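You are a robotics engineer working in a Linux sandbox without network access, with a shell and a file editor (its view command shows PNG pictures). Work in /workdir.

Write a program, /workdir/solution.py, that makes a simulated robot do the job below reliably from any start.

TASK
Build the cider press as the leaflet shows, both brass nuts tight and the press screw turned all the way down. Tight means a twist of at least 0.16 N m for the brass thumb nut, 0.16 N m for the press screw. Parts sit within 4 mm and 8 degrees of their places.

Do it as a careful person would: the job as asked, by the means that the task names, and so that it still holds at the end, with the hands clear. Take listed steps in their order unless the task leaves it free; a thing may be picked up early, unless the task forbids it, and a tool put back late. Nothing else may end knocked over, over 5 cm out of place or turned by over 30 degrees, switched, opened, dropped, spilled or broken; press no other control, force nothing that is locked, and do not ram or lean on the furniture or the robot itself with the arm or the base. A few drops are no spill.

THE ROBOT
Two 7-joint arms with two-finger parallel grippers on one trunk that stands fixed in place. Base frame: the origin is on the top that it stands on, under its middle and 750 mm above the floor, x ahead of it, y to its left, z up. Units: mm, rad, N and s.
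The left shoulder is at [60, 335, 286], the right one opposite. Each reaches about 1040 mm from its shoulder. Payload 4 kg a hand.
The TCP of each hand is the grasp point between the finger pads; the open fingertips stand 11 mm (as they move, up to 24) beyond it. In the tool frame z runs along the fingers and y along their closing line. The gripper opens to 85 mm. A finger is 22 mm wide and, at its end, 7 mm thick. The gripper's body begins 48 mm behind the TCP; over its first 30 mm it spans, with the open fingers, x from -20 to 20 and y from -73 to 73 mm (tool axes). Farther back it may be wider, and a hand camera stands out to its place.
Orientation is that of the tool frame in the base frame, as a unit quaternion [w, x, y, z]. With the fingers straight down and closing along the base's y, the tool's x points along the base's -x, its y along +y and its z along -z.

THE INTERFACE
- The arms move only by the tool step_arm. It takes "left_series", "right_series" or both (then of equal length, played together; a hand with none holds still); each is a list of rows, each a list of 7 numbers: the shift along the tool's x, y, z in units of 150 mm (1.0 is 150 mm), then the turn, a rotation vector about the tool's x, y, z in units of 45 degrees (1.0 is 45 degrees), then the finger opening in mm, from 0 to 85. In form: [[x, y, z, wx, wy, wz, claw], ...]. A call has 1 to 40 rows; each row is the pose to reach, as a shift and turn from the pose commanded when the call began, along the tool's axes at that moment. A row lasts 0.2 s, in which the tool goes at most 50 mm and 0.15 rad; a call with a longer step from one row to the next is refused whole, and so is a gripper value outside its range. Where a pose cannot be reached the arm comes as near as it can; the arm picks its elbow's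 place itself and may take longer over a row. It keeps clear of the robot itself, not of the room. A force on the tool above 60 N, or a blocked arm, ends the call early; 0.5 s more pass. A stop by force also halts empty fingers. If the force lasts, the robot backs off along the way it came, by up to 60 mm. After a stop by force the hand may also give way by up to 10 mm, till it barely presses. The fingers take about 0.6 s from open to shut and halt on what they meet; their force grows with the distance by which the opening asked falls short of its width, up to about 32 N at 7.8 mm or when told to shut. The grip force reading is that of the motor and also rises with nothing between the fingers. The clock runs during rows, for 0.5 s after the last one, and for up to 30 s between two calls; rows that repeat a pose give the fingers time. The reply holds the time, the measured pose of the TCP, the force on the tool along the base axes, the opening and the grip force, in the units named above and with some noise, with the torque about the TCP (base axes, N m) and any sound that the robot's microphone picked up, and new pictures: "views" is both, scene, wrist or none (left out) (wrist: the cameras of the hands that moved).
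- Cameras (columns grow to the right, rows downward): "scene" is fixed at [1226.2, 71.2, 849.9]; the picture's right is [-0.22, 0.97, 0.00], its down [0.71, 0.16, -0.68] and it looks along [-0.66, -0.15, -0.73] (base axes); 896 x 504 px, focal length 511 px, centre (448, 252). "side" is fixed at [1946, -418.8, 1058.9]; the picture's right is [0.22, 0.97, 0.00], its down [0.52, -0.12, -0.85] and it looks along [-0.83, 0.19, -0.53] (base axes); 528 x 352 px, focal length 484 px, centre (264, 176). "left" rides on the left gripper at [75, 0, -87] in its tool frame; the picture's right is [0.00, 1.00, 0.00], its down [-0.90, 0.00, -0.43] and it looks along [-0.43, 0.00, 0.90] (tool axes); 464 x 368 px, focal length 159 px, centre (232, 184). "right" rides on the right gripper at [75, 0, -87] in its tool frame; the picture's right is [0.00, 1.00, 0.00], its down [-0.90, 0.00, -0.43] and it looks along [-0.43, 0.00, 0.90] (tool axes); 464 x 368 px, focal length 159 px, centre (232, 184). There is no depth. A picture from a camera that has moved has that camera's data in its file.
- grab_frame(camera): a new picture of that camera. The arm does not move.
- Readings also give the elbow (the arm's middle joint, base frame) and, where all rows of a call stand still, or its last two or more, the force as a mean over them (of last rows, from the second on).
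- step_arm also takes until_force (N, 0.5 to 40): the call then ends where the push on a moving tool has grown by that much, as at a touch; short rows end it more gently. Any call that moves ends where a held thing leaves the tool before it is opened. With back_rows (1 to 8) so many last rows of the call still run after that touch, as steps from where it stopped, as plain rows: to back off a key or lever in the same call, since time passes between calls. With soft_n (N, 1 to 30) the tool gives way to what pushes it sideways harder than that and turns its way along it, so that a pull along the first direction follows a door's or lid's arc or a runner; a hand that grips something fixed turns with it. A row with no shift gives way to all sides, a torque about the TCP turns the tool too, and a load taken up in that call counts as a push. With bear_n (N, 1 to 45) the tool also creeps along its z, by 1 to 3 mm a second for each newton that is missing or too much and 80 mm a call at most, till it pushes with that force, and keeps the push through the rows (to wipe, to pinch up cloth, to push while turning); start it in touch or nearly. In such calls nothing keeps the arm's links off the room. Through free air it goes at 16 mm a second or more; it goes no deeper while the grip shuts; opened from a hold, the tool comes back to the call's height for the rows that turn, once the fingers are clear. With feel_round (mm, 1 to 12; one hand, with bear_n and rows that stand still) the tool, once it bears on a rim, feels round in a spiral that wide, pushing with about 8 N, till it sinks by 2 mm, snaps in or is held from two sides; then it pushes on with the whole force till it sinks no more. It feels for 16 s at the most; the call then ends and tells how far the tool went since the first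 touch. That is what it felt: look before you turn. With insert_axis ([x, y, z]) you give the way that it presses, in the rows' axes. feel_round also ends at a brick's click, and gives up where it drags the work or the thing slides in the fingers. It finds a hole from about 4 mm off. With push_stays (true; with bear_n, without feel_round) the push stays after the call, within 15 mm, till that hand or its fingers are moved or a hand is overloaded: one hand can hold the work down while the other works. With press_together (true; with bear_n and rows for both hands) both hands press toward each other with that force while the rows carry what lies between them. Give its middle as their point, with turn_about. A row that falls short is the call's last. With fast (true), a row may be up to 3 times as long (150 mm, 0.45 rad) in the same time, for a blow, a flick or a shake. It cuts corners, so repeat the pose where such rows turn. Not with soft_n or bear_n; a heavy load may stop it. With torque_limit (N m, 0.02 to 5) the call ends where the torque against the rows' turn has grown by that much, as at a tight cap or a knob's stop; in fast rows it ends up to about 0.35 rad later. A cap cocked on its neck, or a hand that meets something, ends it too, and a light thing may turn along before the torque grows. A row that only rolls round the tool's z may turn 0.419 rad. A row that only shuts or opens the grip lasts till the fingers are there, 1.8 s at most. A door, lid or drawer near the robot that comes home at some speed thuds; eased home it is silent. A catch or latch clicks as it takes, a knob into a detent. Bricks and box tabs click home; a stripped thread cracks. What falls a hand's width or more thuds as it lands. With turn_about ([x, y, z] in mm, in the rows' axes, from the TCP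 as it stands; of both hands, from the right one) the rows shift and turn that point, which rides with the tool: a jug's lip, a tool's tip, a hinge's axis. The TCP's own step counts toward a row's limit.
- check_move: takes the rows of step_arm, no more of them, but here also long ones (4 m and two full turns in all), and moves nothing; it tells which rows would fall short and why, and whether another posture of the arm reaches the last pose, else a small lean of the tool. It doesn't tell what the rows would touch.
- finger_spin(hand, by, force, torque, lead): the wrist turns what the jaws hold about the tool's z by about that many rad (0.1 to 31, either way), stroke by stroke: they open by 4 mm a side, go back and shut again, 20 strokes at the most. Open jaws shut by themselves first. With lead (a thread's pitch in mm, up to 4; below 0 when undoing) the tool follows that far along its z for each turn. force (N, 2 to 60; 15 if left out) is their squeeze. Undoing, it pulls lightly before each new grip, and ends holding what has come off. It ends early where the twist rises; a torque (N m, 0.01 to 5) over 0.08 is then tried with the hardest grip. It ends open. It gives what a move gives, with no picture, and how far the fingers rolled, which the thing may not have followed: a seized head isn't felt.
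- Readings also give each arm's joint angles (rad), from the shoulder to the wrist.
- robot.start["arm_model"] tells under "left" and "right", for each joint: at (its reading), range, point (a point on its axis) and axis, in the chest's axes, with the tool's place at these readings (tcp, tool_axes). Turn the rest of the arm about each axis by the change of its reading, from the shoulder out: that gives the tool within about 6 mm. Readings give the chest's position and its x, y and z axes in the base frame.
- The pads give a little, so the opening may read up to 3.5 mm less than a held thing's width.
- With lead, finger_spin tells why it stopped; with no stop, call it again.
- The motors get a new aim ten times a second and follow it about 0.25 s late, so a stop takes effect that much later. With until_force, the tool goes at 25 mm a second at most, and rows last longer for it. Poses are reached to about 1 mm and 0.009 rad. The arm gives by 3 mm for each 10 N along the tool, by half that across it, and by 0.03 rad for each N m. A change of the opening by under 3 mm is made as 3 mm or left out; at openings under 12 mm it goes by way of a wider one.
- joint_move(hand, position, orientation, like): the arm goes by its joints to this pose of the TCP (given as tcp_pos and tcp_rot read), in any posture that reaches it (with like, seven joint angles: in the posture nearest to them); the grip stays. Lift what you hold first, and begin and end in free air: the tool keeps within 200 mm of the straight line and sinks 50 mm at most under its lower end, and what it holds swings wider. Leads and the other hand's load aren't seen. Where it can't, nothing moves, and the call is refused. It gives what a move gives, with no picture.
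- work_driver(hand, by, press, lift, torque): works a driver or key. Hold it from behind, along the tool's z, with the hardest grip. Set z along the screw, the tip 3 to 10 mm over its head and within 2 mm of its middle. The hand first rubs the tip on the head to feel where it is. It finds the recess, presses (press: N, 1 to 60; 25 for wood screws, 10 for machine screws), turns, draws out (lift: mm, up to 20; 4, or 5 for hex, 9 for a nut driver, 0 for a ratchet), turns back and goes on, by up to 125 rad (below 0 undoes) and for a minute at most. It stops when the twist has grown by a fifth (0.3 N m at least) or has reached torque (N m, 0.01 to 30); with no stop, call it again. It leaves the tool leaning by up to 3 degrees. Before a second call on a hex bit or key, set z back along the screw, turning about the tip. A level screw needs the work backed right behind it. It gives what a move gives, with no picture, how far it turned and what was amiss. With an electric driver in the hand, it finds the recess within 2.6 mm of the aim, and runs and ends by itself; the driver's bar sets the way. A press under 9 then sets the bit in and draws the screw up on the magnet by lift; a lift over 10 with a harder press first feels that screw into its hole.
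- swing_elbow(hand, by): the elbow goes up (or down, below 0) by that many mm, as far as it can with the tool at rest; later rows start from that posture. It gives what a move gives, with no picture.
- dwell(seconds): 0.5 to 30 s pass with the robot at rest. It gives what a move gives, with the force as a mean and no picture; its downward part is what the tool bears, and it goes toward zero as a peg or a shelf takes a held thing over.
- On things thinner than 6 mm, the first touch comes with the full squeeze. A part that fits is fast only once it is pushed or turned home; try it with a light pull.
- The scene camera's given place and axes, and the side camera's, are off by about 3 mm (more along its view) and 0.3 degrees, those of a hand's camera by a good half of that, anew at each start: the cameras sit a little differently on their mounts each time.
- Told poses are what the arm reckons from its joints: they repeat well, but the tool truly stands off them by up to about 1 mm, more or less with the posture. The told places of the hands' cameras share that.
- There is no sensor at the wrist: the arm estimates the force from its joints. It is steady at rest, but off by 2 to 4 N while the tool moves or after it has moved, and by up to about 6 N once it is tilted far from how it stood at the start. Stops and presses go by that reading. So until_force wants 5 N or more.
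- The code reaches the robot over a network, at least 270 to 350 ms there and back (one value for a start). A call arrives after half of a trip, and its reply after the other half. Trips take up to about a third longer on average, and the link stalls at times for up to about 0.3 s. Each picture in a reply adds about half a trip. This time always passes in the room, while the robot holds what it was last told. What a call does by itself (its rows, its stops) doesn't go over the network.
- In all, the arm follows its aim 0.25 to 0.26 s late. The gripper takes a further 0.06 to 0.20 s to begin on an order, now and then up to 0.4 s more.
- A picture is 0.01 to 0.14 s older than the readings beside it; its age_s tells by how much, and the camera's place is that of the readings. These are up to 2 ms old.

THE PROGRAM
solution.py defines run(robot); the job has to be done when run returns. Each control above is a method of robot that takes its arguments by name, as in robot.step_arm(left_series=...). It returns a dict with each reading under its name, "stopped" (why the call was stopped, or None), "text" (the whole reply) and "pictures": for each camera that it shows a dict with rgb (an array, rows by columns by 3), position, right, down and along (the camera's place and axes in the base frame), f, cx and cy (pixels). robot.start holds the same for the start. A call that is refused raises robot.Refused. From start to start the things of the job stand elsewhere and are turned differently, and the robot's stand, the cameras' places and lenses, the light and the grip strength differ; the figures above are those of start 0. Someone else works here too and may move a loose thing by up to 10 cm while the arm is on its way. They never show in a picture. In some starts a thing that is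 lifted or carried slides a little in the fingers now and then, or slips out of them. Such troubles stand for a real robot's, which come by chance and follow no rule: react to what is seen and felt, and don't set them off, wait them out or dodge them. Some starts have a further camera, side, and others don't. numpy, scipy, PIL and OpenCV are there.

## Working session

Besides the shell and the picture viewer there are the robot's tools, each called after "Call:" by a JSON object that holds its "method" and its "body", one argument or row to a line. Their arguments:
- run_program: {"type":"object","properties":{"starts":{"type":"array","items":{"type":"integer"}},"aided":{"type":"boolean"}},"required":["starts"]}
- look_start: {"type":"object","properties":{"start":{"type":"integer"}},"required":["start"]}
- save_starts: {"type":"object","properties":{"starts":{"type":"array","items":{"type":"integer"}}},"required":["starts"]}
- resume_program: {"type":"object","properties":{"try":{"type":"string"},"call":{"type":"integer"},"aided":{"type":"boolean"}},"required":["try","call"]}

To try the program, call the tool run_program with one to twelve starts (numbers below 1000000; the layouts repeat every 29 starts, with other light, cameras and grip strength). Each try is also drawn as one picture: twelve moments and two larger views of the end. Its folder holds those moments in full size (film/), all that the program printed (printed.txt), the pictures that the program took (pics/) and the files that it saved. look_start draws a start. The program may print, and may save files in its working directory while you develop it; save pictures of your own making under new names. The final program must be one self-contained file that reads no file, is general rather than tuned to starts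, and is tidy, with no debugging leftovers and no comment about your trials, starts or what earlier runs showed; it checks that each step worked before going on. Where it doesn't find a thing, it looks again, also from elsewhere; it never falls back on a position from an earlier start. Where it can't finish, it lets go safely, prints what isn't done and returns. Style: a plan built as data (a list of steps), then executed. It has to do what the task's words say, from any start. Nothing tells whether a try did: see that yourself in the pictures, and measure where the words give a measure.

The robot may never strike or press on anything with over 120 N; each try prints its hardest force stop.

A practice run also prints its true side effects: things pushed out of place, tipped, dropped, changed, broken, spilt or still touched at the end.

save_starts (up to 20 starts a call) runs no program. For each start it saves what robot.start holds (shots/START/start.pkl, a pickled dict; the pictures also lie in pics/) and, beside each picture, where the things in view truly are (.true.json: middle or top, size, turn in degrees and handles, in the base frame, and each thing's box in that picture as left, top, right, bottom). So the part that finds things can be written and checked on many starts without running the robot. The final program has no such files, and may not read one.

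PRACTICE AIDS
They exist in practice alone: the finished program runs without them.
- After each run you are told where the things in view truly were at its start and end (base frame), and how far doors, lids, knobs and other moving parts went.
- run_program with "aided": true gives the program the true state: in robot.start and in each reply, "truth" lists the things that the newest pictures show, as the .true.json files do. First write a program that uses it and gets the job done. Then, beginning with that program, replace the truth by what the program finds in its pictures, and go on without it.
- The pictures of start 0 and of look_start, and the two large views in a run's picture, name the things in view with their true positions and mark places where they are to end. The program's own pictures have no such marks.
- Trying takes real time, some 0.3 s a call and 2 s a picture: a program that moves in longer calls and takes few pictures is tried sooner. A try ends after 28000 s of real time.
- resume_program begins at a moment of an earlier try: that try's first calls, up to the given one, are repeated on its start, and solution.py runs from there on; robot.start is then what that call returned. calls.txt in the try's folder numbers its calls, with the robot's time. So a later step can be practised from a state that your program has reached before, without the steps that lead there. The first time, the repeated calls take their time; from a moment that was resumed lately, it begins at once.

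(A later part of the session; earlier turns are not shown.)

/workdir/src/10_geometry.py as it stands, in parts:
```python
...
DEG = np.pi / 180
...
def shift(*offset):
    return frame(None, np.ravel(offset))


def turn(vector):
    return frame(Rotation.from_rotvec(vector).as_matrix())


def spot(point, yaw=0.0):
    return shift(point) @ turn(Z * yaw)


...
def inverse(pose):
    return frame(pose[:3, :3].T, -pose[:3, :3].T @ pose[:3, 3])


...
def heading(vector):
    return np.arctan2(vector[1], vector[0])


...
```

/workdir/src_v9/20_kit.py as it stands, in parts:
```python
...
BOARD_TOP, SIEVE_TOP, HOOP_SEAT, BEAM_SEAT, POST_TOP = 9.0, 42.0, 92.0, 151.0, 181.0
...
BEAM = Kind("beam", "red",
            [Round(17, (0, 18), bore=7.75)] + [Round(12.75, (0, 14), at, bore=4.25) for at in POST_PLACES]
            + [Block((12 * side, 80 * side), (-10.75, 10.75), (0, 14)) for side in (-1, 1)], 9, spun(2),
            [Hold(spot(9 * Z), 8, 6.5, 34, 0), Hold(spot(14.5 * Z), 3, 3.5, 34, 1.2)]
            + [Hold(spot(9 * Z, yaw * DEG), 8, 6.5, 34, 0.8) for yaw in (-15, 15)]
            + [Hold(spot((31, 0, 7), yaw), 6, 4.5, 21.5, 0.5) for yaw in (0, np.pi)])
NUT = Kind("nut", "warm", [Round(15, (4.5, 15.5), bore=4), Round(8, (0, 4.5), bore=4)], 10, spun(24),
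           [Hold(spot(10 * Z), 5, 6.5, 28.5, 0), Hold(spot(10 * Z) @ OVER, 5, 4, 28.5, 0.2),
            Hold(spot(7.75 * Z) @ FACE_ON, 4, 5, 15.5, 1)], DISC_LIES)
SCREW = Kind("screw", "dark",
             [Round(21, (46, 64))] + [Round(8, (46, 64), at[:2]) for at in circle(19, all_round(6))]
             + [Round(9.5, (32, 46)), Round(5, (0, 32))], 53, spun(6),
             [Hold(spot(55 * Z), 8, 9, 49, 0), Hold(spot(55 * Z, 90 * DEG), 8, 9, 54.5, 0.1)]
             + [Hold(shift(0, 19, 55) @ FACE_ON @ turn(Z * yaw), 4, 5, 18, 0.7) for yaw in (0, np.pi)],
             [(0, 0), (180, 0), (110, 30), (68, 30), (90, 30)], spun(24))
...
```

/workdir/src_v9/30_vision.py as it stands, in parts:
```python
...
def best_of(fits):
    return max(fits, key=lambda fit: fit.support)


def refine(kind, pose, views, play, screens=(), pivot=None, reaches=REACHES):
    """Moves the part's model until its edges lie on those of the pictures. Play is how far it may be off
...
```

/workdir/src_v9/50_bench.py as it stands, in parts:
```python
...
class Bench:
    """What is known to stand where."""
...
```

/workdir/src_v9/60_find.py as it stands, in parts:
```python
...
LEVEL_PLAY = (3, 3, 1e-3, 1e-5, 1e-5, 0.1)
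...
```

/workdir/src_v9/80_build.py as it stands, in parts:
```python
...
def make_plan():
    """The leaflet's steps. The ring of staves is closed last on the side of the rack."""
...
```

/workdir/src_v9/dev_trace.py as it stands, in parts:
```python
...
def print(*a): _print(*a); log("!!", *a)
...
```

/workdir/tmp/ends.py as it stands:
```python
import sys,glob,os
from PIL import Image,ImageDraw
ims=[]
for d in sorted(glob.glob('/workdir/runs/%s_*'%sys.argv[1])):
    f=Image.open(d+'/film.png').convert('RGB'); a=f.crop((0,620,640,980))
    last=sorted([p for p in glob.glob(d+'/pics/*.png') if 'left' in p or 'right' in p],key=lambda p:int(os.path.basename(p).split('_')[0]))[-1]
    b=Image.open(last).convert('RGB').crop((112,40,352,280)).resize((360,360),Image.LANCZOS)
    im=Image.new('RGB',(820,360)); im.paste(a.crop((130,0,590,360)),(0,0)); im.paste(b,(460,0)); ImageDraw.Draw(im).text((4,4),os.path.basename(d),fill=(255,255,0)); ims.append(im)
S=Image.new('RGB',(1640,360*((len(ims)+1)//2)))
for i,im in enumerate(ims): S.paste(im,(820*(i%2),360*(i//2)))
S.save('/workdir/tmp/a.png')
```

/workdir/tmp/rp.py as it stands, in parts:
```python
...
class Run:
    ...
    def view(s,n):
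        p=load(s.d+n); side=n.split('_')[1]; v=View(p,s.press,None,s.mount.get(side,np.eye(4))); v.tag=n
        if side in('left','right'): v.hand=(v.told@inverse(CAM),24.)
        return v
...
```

Call:
{"method": "run_program", "body": {
  "starts": [136,139,144,129,132,227]
}}

```text
start 136: the program ran to its end; ended at 2058 s after 579 calls; force stops 0; side effects: none; picture: runs/041_start136/film.png
truly, at the start (base frame, mm): oak stave middle [283.0, -304.0, 53.0], turned 45.0 degrees; oak stave middle [313.0, -274.0, 53.0], turned 45.0 degrees; oak stave middle [342.0, -245.0, 53.0], turned 45.0 degrees; oak stave middle [372.0, -215.0, 53.0], turned 45.0 degrees; oak stave middle [241.0, -262.0, 53.0], turned 45.0 degrees; oak stave middle [270.0, -232.0, 53.0], turned 45.0 degrees; oak stave middle [300.0, -202.0, 53.0], turned 45.0 degrees; oak stave middle [330.0, -172.0, 53.0], turned 45.0 degrees; oak stave middle [198.0, -219.0, 53.0], turned 45.0 degrees; oak stave middle [228.0, -189.0, 53.0], turned 45.0 degrees; oak stave middle [257.0, -160.0, 53.0], turned 45.0 degrees; oak stave middle [287.0, -130.0, 53.0], turned 45.0 degrees; iron hoop middle [635.0, 235.0, 17.0], turned 45.0 degrees; oak plunger middle [322.0, -60.0, 53.0], turned 45.0 degrees; thrust cap middle [725.0, 42.0, 17.0], turned 100.0 degrees; press beam middle [716.0, 154.0, 18.0], turned 45.0 degrees
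truly, at the end (base frame, mm): oak stave middle [458.0, -35.0, 71.0], turned 60.0 degrees; oak stave middle [511.0, -36.0, 71.0], turned 120.0 degrees; oak stave middle [459.0, 56.0, 71.0], turned -60.0 degrees; oak stave middle [530.0, 37.0, 71.0], turned 30.0 degrees; oak stave middle [432.0, 11.0, 71.0], turned 0.0 degrees; oak stave middle [530.0, -16.0, 71.0], turned 150.0 degrees; oak stave middle [484.0, 63.0, 71.0], turned 90.0 degrees; oak stave middle [484.0, -42.0, 71.0], turned 90.0 degrees; oak stave middle [438.0, 37.0, 71.0], turned -30.0 degrees; oak stave middle [537.0, 10.0, 71.0], turned 180.0 degrees; iron hoop middle [484.0, 11.0, 100.0], turned 45.0 degrees; oak plunger middle [485.0, 9.0, 86.0], turned -150.0 degrees; thrust cap middle [485.0, 9.0, 128.0], turned 173.0 degrees; press beam middle [484.0, 10.0, 160.0], turned 45.0 degrees; brass thumb nut middle [424.0, -50.0, 173.0], turned 48.0 degrees; brass thumb nut middle [545.0, 71.0, 173.0], turned 50.0 degrees
put the screw into the beam: the screw slipped out of the fingers
The press is built.

start 139: the program ran to its end; ended at 1608 s after 421 calls; force stops 0; side effects: none; picture: runs/041_start139/film.png
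truly, at the start (base frame, mm): oak stave middle [283.0, -304.0, 53.0], turned 45.0 degrees; oak stave middle [313.0, -274.0, 53.0], turned 45.0 degrees; oak stave middle [342.0, -245.0, 53.0], turned 45.0 degrees; oak stave middle [372.0, -215.0, 53.0], turned 45.0 degrees; oak stave middle [241.0, -262.0, 53.0], turned 45.0 degrees; oak stave middle [270.0, -232.0, 53.0], turned 45.0 degrees; oak stave middle [300.0, -202.0, 53.0], turned 45.0 degrees; oak stave middle [330.0, -172.0, 53.0], turned 45.0 degrees; oak stave middle [198.0, -219.0, 53.0], turned 45.0 degrees; oak stave middle [228.0, -189.0, 53.0], turned 45.0 degrees; oak stave middle [257.0, -160.0, 53.0], turned 45.0 degrees; oak stave middle [287.0, -130.0, 53.0], turned 45.0 degrees; iron hoop middle [635.0, 235.0, 17.0], turned 45.0 degrees; oak plunger middle [322.0, -60.0, 53.0], turned 45.0 degrees; thrust cap middle [693.0, 50.0, 17.0], turned 45.0 degrees; press beam middle [774.0, 195.0, 18.0], turned -136.0 degrees
truly, at the end (base frame, mm): oak stave middle [458.0, -35.0, 71.0], turned 60.0 degrees; oak stave middle [438.0, 38.0, 71.0], turned -30.0 degrees; oak stave middle [538.0, 11.0, 71.0], turned -180.0 degrees; oak stave middle [512.0, 57.0, 71.0], turned 60.0 degrees; oak stave middle [432.0, 11.0, 71.0], turned 0.0 degrees; oak stave middle [511.0, -34.0, 71.0], turned 120.0 degrees; oak stave middle [458.0, 57.0, 71.0], turned -60.0 degrees; oak stave middle [530.0, 37.0, 71.0], turned 30.0 degrees; oak stave middle [485.0, -42.0, 71.0], turned 90.0 degrees; oak stave middle [439.0, -16.0, 71.0], turned 30.0 degrees; oak stave middle [531.0, -15.0, 71.0], turned 150.0 degrees; oak stave middle [485.0, 64.0, 71.0], turned 90.0 degrees; iron hoop middle [484.0, 11.0, 100.0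], turned 45.0 degrees; oak plunger middle [484.0, 11.0, 86.0], turned -90.0 degrees; thrust cap middle [484.0, 11.0, 128.0], turned 45.0 degrees; press beam middle [485.0, 11.0, 160.0], turned -135.0 degrees
The press is built.

start 144: the program ran to its end; ended at 1641 s after 430 calls; force stops 0; side effects: none; picture: runs/041_start144/film.png
truly, at the start (base frame, mm): oak stave middle [248.0, -269.0, 53.0], turned 45.0 degrees; oak stave middle [277.0, -239.0, 53.0], turned 45.0 degrees; oak stave middle [307.0, -209.0, 53.0], turned 45.0 degrees; oak stave middle [337.0, -179.0, 53.0], turned 45.0 degrees; oak stave middle [205.0, -226.0, 53.0], turned 45.0 degrees; oak stave middle [235.0, -196.0, 53.0], turned 45.0 degrees; oak stave middle [265.0, -167.0, 53.0], turned 45.0 degrees; oak stave middle [294.0, -137.0, 53.0], turned 45.0 degrees; oak stave middle [163.0, -184.0, 53.0], turned 45.0 degrees; oak stave middle [192.0, -154.0, 53.0], turned 45.0 degrees; oak stave middle [222.0, -124.0, 53.0], turned 45.0 degrees; oak stave middle [252.0, -95.0, 53.0], turned 45.0 degrees; iron hoop middle [600.0, 270.0, 17.0], turned 45.0 degrees; oak plunger middle [286.0, -25.0, 53.0], turned 45.0 degrees; thrust cap middle [635.0, 26.0, 17.0], turned 98.0 degrees; press beam middle [680.0, 190.0, 18.0], turned 45.0 degrees
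truly, at the end (base frame, mm): oak stave middle [419.0, 1.0, 71.0], turned -123.0 degrees; oak stave middle [404.0, 74.0, 71.0], turned -33.0 degrees; oak stave middle [502.0, 43.0, 71.0], turned 177.0 degrees; oak stave middle [477.0, 90.0, 71.0], turned 57.0 degrees; oak stave middle [396.0, 48.0, 71.0], turned -3.0 degrees; oak stave middle [473.0, -2.0, 71.0], turned 117.0 degrees; oak stave middle [425.0, 92.0, 71.0], turned -63.0 degrees; oak stave middle [495.0, 70.0, 71.0], turned 27.0 degrees; oak stave middle [446.0, -8.0, 71.0], turned 87.0 degrees; oak stave middle [401.0, 21.0, 71.0], turned -153.0 degrees; oak stave middle [493.0, 17.0, 71.0], turned 147.0 degrees; oak stave middle [451.0, 98.0, 71.0], turned 87.0 degrees; iron hoop middle [449.0, 45.0, 100.0], turned -138.0 degrees; oak plunger middle [450.0, 45.0, 86.0], turned 133.0 degrees; thrust cap middle [450.0, 46.0, 128.0], turned -1.0 degrees; press beam middle [448.0, 45.0, 160.0], turned 42.0 degrees
The press is built.

start 129: the program ran to its end; ended at 1653 s after 454 calls; force stops 0; side effects: none; picture: runs/041_start129/film.png
truly, at the start (base frame, mm): oak stave middle [283.0, -304.0, 53.0], turned 45.0 degrees; oak stave middle [313.0, -274.0, 53.0], turned 45.0 degrees; oak stave middle [342.0, -245.0, 53.0], turned 45.0 degrees; oak stave middle [372.0, -215.0, 53.0], turned 45.0 degrees; oak stave middle [241.0, -262.0, 53.0], turned 45.0 degrees; oak stave middle [270.0, -232.0, 53.0], turned 45.0 degrees; oak stave middle [300.0, -202.0, 53.0], turned 45.0 degrees; oak stave middle [330.0, -172.0, 53.0], turned 45.0 degrees; oak stave middle [198.0, -219.0, 53.0], turned 45.0 degrees; oak stave middle [228.0, -189.0, 53.0], turned 45.0 degrees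; oak stave middle [257.0, -160.0, 53.0], turned 45.0 degrees; oak stave middle [287.0, -130.0, 53.0], turned 45.0 degrees; iron hoop middle [635.0, 235.0, 17.0], turned 45.0 degrees; oak plunger middle [322.0, -60.0, 53.0], turned 45.0 degrees; thrust cap middle [713.0, 79.0, 17.0], turned -119.0 degrees; press beam middle [716.0, 154.0, 18.0], turned 45.0 degrees
truly, at the end (base frame, mm): oak stave middle [458.0, -35.0, 71.0], turned 60.0 degrees; oak stave middle [438.0, 37.0, 71.0], turned -30.0 degrees; oak stave middle [537.0, 11.0, 71.0], turned -180.0 degrees; oak stave middle [511.0, 57.0, 71.0], turned 60.0 degrees; oak stave middle [432.0, 10.0, 71.0], turned 0.0 degrees; oak stave middle [511.0, -34.0, 71.0], turned 120.0 degrees; oak stave middle [458.0, 57.0, 71.0], turned -60.0 degrees; oak stave middle [531.0, 37.0, 71.0], turned 30.0 degrees; oak stave middle [485.0, -42.0, 71.0], turned 90.0 degrees; oak stave middle [439.0, -16.0, 71.0], turned 30.0 degrees; oak stave middle [530.0, -15.0, 71.0], turned 150.0 degrees; oak stave middle [485.0, 64.0, 71.0], turned 90.0 degrees; iron hoop middle [484.0, 11.0, 100.0], turned 45.0 degrees; oak plunger middle [483.0, 11.0, 86.0], turned -94.0 degrees; thrust cap middle [484.0, 11.0, 128.0], turned -77.0 degrees; press beam middle [485.0, 11.0, 159.0], turned 45.0 degrees
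The press is built.

start 132: the program ran to its end; ended at 1766 s after 475 calls; force stops 0; side effects: none; picture: runs/041_start132/film.png
truly, at the start (base frame, mm): oak stave middle [283.0, -304.0, 53.0], turned 45.0 degrees; oak stave middle [313.0, -274.0, 53.0], turned 45.0 degrees; oak stave middle [342.0, -245.0, 53.0], turned 45.0 degrees; oak stave middle [372.0, -215.0, 53.0], turned 45.0 degrees; oak stave middle [241.0, -262.0, 53.0], turned 45.0 degrees; oak stave middle [270.0, -232.0, 53.0], turned 45.0 degrees; oak stave middle [300.0, -202.0, 53.0], turned 45.0 degrees; oak stave middle [330.0, -172.0, 53.0], turned 45.0 degrees; oak stave middle [198.0, -219.0, 53.0], turned 45.0 degrees; oak stave middle [228.0, -189.0, 53.0], turned 45.0 degrees; oak stave middle [257.0, -160.0, 53.0], turned 45.0 degrees; oak stave middle [287.0, -130.0, 53.0], turned 45.0 degrees; iron hoop middle [635.0, 235.0, 17.0], turned 45.0 degrees; oak plunger middle [322.0, -60.0, 53.0], turned 45.0 degrees; thrust cap middle [644.0, -61.0, 14.0], turned -179.0 degrees; press beam middle [716.0, 154.0, 18.0], turned 45.0 degrees
truly, at the end (base frame, mm): oak stave middle [457.0, -35.0, 71.0], turned 59.0 degrees; oak stave middle [438.0, 38.0, 71.0], turned -31.0 degrees; oak stave middle [537.0, 11.0, 71.0], turned 179.0 degrees; oak stave middle [510.0, 56.0, 71.0], turned 59.0 degrees; oak stave middle [430.0, 12.0, 71.0], turned -1.0 degrees; oak stave middle [510.0, -35.0, 71.0], turned 119.0 degrees; oak stave middle [458.0, 57.0, 71.0], turned -61.0 degrees; oak stave middle [531.0, 37.0, 71.0], turned 29.0 degrees; oak stave middle [484.0, -42.0, 71.0], turned 90.0 degrees; oak stave middle [438.0, -15.0, 71.0], turned 29.0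 degrees; oak stave middle [529.0, -16.0, 71.0], turned 149.0 degrees; oak stave middle [485.0, 64.0, 71.0], turned 89.0 degrees; iron hoop middle [484.0, 11.0, 100.0], turned 44.0 degrees; oak plunger middle [483.0, 11.0, 86.0], turned 34.0 degrees; thrust cap middle [483.0, 11.0, 128.0], turned -123.0 degrees; press beam middle [484.0, 11.0, 159.0], turned 44.0 degrees
put the hoop over the posts: the hoop slipped out of the fingers
The press is built.

start 227: the simulator could not run this start; take another
```

```bash
cd /workdir; cd tmp; ls -d ../runs/041_*; sed -i "s|for d in sorted(glob.glob('/workdir/runs/%s_\*'%sys.argv\[1\])):|for d in [x[:-9] for x in sorted(glob.glob('/workdir/runs/%s_*/film.png'%sys.argv[1]))]:|" ends.py; python ends.py 041; for d in ../runs/041_*; do echo $d $(grep -c finger_spin $d/calls.txt); done
cat > rp5.py <<'E'
from rp import *
import re
for run in sys.argv[1:]:
    R=Run(run); B=Bench(); B.press=R.press
    calls=[l.split() for l in open(f'/workdir/runs/{run}/calls.txt')]
    spins=[int(c[0]) for c in calls if c[-1]=='finger_spin']; last=[s for s in spins if s+1 not in spins]
    out=[]
    for s,st in zip(last,[x for x in make_plan() if isinstance(x,Tighten)]):
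        v=R.view(next(n for n in R.names if int(n.split('_')[0])>s)); v.hand=(v.hand[0],36. if st.kind is NUT else 60.)
        bf=best_of(refine(BEAM,B.press@spot(BEAM_SEAT*Z,y*DEG),[v],LEVEL_PLAY) for y in(-3,0,3))
        seat=bf.pose@shift(0,0,-BEAM_SEAT)@st.seat
        f=best_of(refine(st.kind,shift(0,0,r)@seat@turn(Z*a*DEG),[v],(1,1,3,.003,.003,.1)) for r in(0,4,8) for a in((0,20,-20) if st.kind is SCREW else (0,)))
        out.append("%s dz %.1f (%.2f) beam yaw %.1f"%(st.kind.name,f.pose[2,3]-seat[2,3],f.support,heading((inverse(B.press)@bf.pose)[:3,0])/DEG))
    print(run,' | '.join(out))
E
(OMP_NUM_THREADS=1 timeout 300 python -u rp5.py 041_start{136,139,144,129,132} > n0.txt 2>&1 & OMP_NUM_THREADS=1 timeout 300 python -u rp5.py 040_start{88,92,99,104,113,114} > n1.txt 2>&1; wait); cat n0.txt n1.txt
```

```text
../runs/041_start129
../runs/041_start132
../runs/041_start136
../runs/041_start139
../runs/041_start144
../runs/041_start129 9
../runs/041_start132 9
../runs/041_start136 9
../runs/041_start139 9
../runs/041_start144 10
041_start136 nut dz 0.0 (0.00) beam yaw -3.0 | nut dz 0.0 (0.00) beam yaw 1.2 | screw dz 0.0 (0.00) beam yaw -3.0
041_start139 nut dz 0.0 (0.00) beam yaw -3.0 | nut dz 0.0 (0.00) beam yaw -0.2 | screw dz 0.0 (0.00) beam yaw -3.0
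041_start144 nut dz 0.0 (0.00) beam yaw -3.0 | nut dz 0.0 (0.00) beam yaw -0.2 | screw dz 7.4 (0.13) beam yaw -1.0
041_start129 nut dz 0.0 (0.00) beam yaw -3.0 | nut dz 0.0 (0.00) beam yaw 0.0 | screw dz 11.2 (0.13) beam yaw -0.3
041_start132 nut dz 0.0 (0.00) beam yaw -3.0 | nut dz 0.0 (0.00) beam yaw -0.8 | screw dz -1.4 (0.13) beam yaw -0.4
040_start88 nut dz 4.7 (0.10) beam yaw -0.3 | nut dz 0.0 (0.00) beam yaw -0.1 | screw dz 1.2 (0.11) beam yaw -0.2
040_start92 nut dz 0.0 (0.00) beam yaw -3.0 | nut dz 0.0 (0.00) beam yaw 1.0 | screw dz 0.0 (0.00) beam yaw -3.0
040_start99 nut dz 3.9 (0.08) beam yaw 0.0 | nut dz 0.0 (0.00) beam yaw -0.2 | screw dz 0.0 (0.00) beam yaw -3.0
040_start104 nut dz 0.0 (0.00) beam yaw -3.0 | nut dz -0.3 (0.05) beam yaw 0.2 | screw dz -0.1 (0.17) beam yaw -0.1
040_start113 nut dz 0.0 (0.00) beam yaw 0.0 | nut dz 0.0 (0.00) beam yaw -0.1 | screw dz 2.3 (0.12) beam yaw -0.3
040_start114 nut dz 0.0 (0.00) beam yaw -3.0 | nut dz 0.0 (0.00) beam yaw 0.3 | screw dz 11.3 (0.11) beam yaw -0.7
```

View /workdir/tmp/a.png

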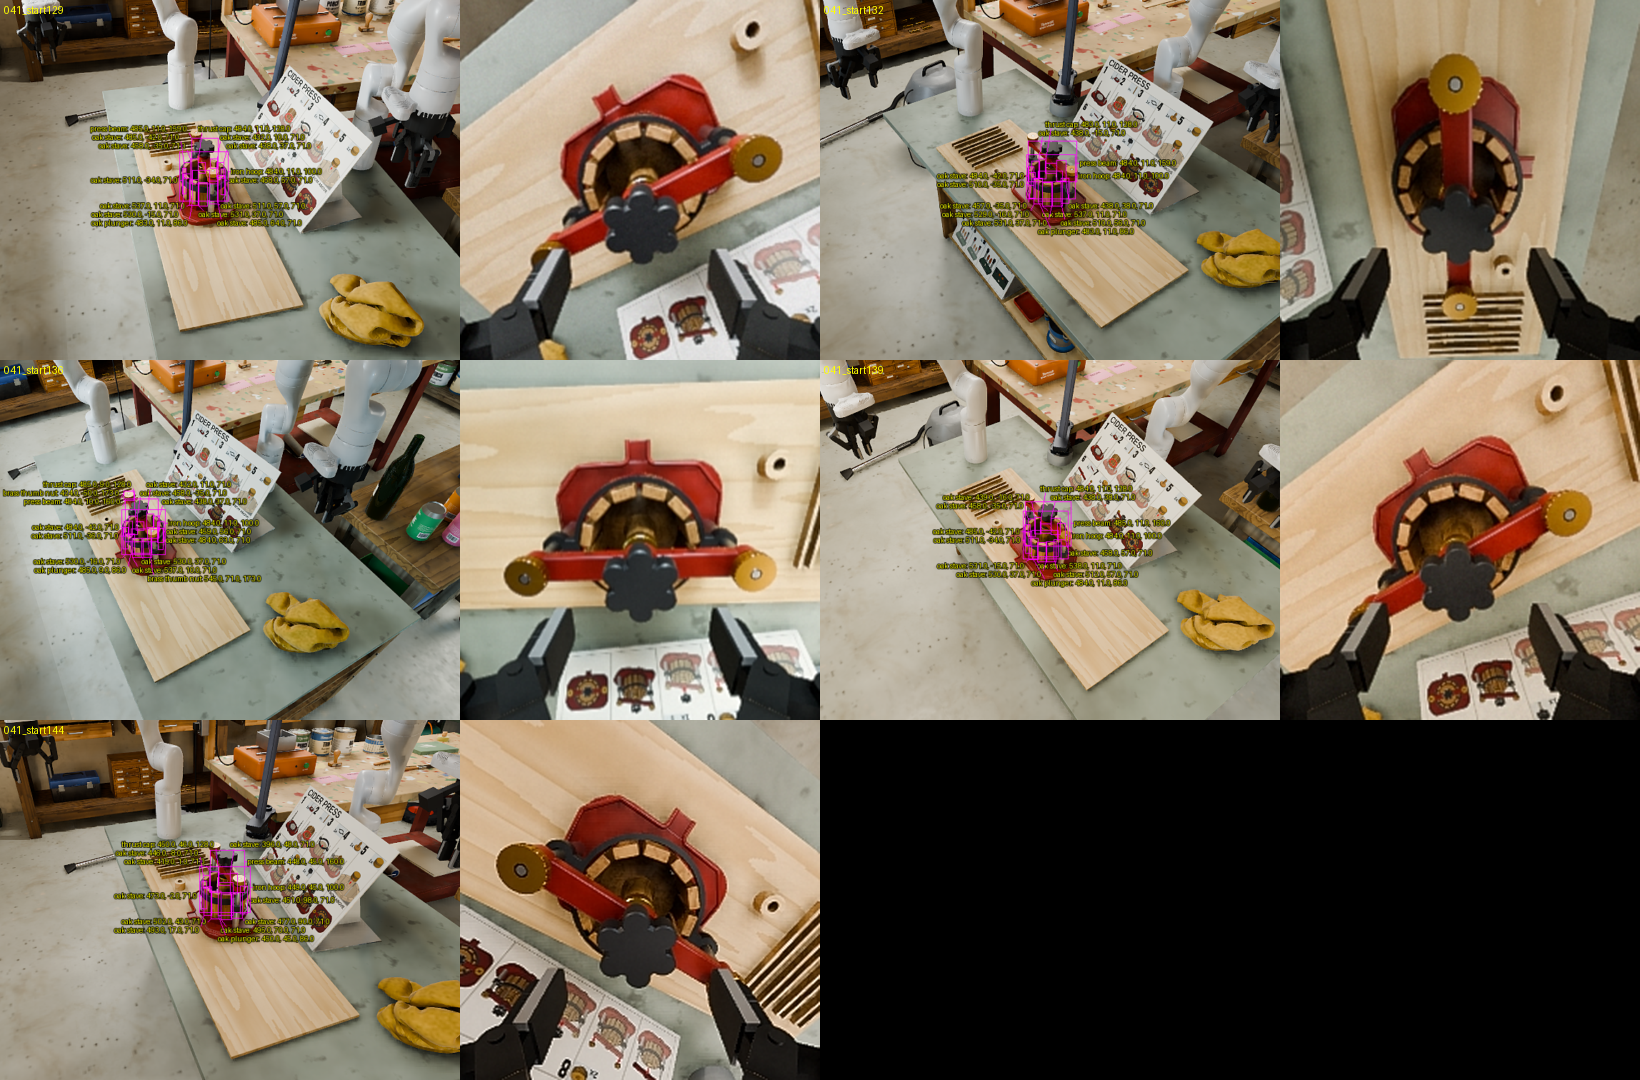

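```bash
cd /workdir/tmp; cat > rp5.py <<'E'
from rp import *
for run in sys.argv[1:]:
    R=Run(run); B=Bench(); B.press=R.press; out=[]
    def beam(v): return best_of(refine(BEAM,B.press@spot(BEAM_SEAT*Z,y*DEG),[v],LEVEL_PLAY) for y in(0,-3,3))
    def height(v,st):
        seat=beam(v).pose@shift(0,0,-BEAM_SEAT)@st.seat
        f=best_of(refine(st.kind,shift(0,0,r)@seat@turn(Z*a*DEG),[v],(.2,.2,3,.002,.002,.1)) for r in(0,4,8) for a in((0,20,-20) if st.kind is SCREW else (0,)))
        return "%+.1f(%.2f)"%(f.pose[2,3]-seat[2,3],f.support)
    V=[R.view(n) for n in R.names[-160:] if 'left' in n or 'right' in n]
    for st in [x for x in make_plan() if isinstance(x,Tighten)]:
        at=(B.press@st.seat)[:3,3]
        over=[v for v in V if np.linalg.norm((v.hand[0][:3,3]-at)[:2])<6 and v.hand[0][2,3]<262]
        for v in over[-2:]: v.hand=(v.hand[0],36. if st.kind is NUT else 60.)
        out.append("%s %s -> %s yaw %.1f -> %.1f"%(st.kind.name,*[height(v,st) for v in over[-2:]],*[heading((inverse(B.press)@beam(v).pose)[:3,0])/DEG for v in over[-2:]]))
    print(run,' | '.join(out))
E
(OMP_NUM_THREADS=1 timeout 300 python -u rp5.py 041_start{136,139,144,129,132} > n0.txt 2>&1 & OMP_NUM_THREADS=1 timeout 300 python -u rp5.py 040_start{88,92,99,104,113,114} > n1.txt 2>&1; wait); cat n0.txt n1.txt; grep -B1 finger_spin ../runs/041_start144/calls.txt | tr '\n' ';'; echo; grep -B1 finger_spin ../runs/041_start139/calls.txt | tr '\n' ';'
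```

```text
041_start136 nut +9.7(0.52) -> +0.7(0.38) yaw 1.0 -> 1.2 | nut +4.6(0.53) -> +0.6(0.43) yaw 0.5 -> 0.6 | screw +10.9(0.42) -> +1.0(0.47) yaw -0.3 -> 0.2
041_start139 nut +8.3(0.54) -> +0.6(0.42) yaw -0.2 -> 0.1 | nut +11.3(0.57) -> +0.6(0.27) yaw -0.3 -> -0.2 | screw +8.9(0.46) -> +1.0(0.35) yaw -0.4 -> -0.1
041_start144 nut +7.9(0.57) -> +2.2(0.49) yaw -0.3 -> -0.6 | nut +7.5(0.38) -> +1.6(0.48) yaw -0.8 -> -0.6 | screw +9.8(0.54) -> -0.1(0.52) yaw -0.6 -> -3.3
041_start129 nut +7.8(0.54) -> +1.9(0.44) yaw 0.1 -> 0.1 | nut +8.7(0.47) -> +3.0(0.47) yaw 0.1 -> 0.0 | screw +10.5(0.36) -> -1.0(0.31) yaw 0.3 -> 0.1
041_start132 nut +7.3(0.55) -> +2.7(0.38) yaw -0.2 -> -0.8 | nut +9.8(0.54) -> -0.6(0.54) yaw -0.4 -> -0.1 | screw +9.9(0.54) -> -0.6(0.50) yaw -0.1 -> -1.2
040_start88 nut +7.5(0.59) -> +2.5(0.44) yaw -0.0 -> -0.1 | nut +7.4(0.59) -> +2.1(0.47) yaw -0.2 -> -0.2 | screw +9.8(0.43) -> -1.5(0.43) yaw 0.2 -> -0.3
040_start92 nut +6.8(0.32) -> -1.4(0.33) yaw 0.5 -> 0.4 | nut +7.7(0.63) -> +0.2(0.45) yaw 0.4 -> 0.4 | screw +9.1(0.39) -> -0.2(0.47) yaw 0.4 -> 0.2
040_start99 nut +6.3(0.41) -> +1.5(0.39) yaw 0.1 -> -0.2 | nut +10.3(0.45) -> -0.0(0.38) yaw 0.1 -> 0.1 | screw +10.6(0.22) -> +0.0(0.49) yaw 0.8 -> 0.1
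040_start104 nut +9.2(0.54) -> +2.4(0.29) yaw 0.4 -> 0.2 | nut +9.7(0.55) -> +1.5(0.51) yaw -0.5 -> -0.1 | screw +9.1(0.45) -> -1.3(0.21) yaw -0.6 -> -0.2
040_start113 nut +9.7(0.53) -> +2.7(0.52) yaw -0.4 -> -0.1 | nut +9.5(0.56) -> +0.7(0.49) yaw -0.6 -> -0.4 | screw +8.8(0.52) -> -0.6(0.51) yaw 0.1 -> -0.1
040_start114 nut +9.2(0.16) -> +2.9(0.35) yaw 0.3 -> 0.3 | nut +7.6(0.44) -> -0.0(0.44) yaw -0.7 -> -0.2 | screw +10.6(0.40) -> -0.5(0.42) yaw 0.3 -> 0.0
352 904.8 s step_arm;353 971.2 s finger_spin;354 1044.7 s finger_spin;355 1084.2 s finger_spin;--;382 1144.0 s step_arm;383 1208.6 s finger_spin;384 1268.4 s finger_spin;385 1331.7 s finger_spin;--;422 1418.4 s step_arm;423 1484.9 s finger_spin;424 1545.1 s finger_spin;425 1606.3 s finger_spin;426 1631.9 s finger_spin;
354 923.1 s step_arm;355 985.9 s finger_spin;356 1057.8 s finger_spin;357 1110.5 s finger_spin;--;384 1171.8 s step_arm;385 1235.9 s finger_spin;386 1307.7 s finger_spin;387 1356.6 s finger_spin;--;414 1419.8 s step_arm;415 1486.6 s finger_spin;416 1546.4 s finger_spin;417 1598.6 s finger_spin;
```

```bash
cd /workdir; cmp solution.py runs/041_start144/solution.py && echo same; for d in runs/*/pics; do [ -f $d/000_scene.png ] && [ ! -f $d/000_side.png ] && echo "no side: $d"; done
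```

```text
same
```

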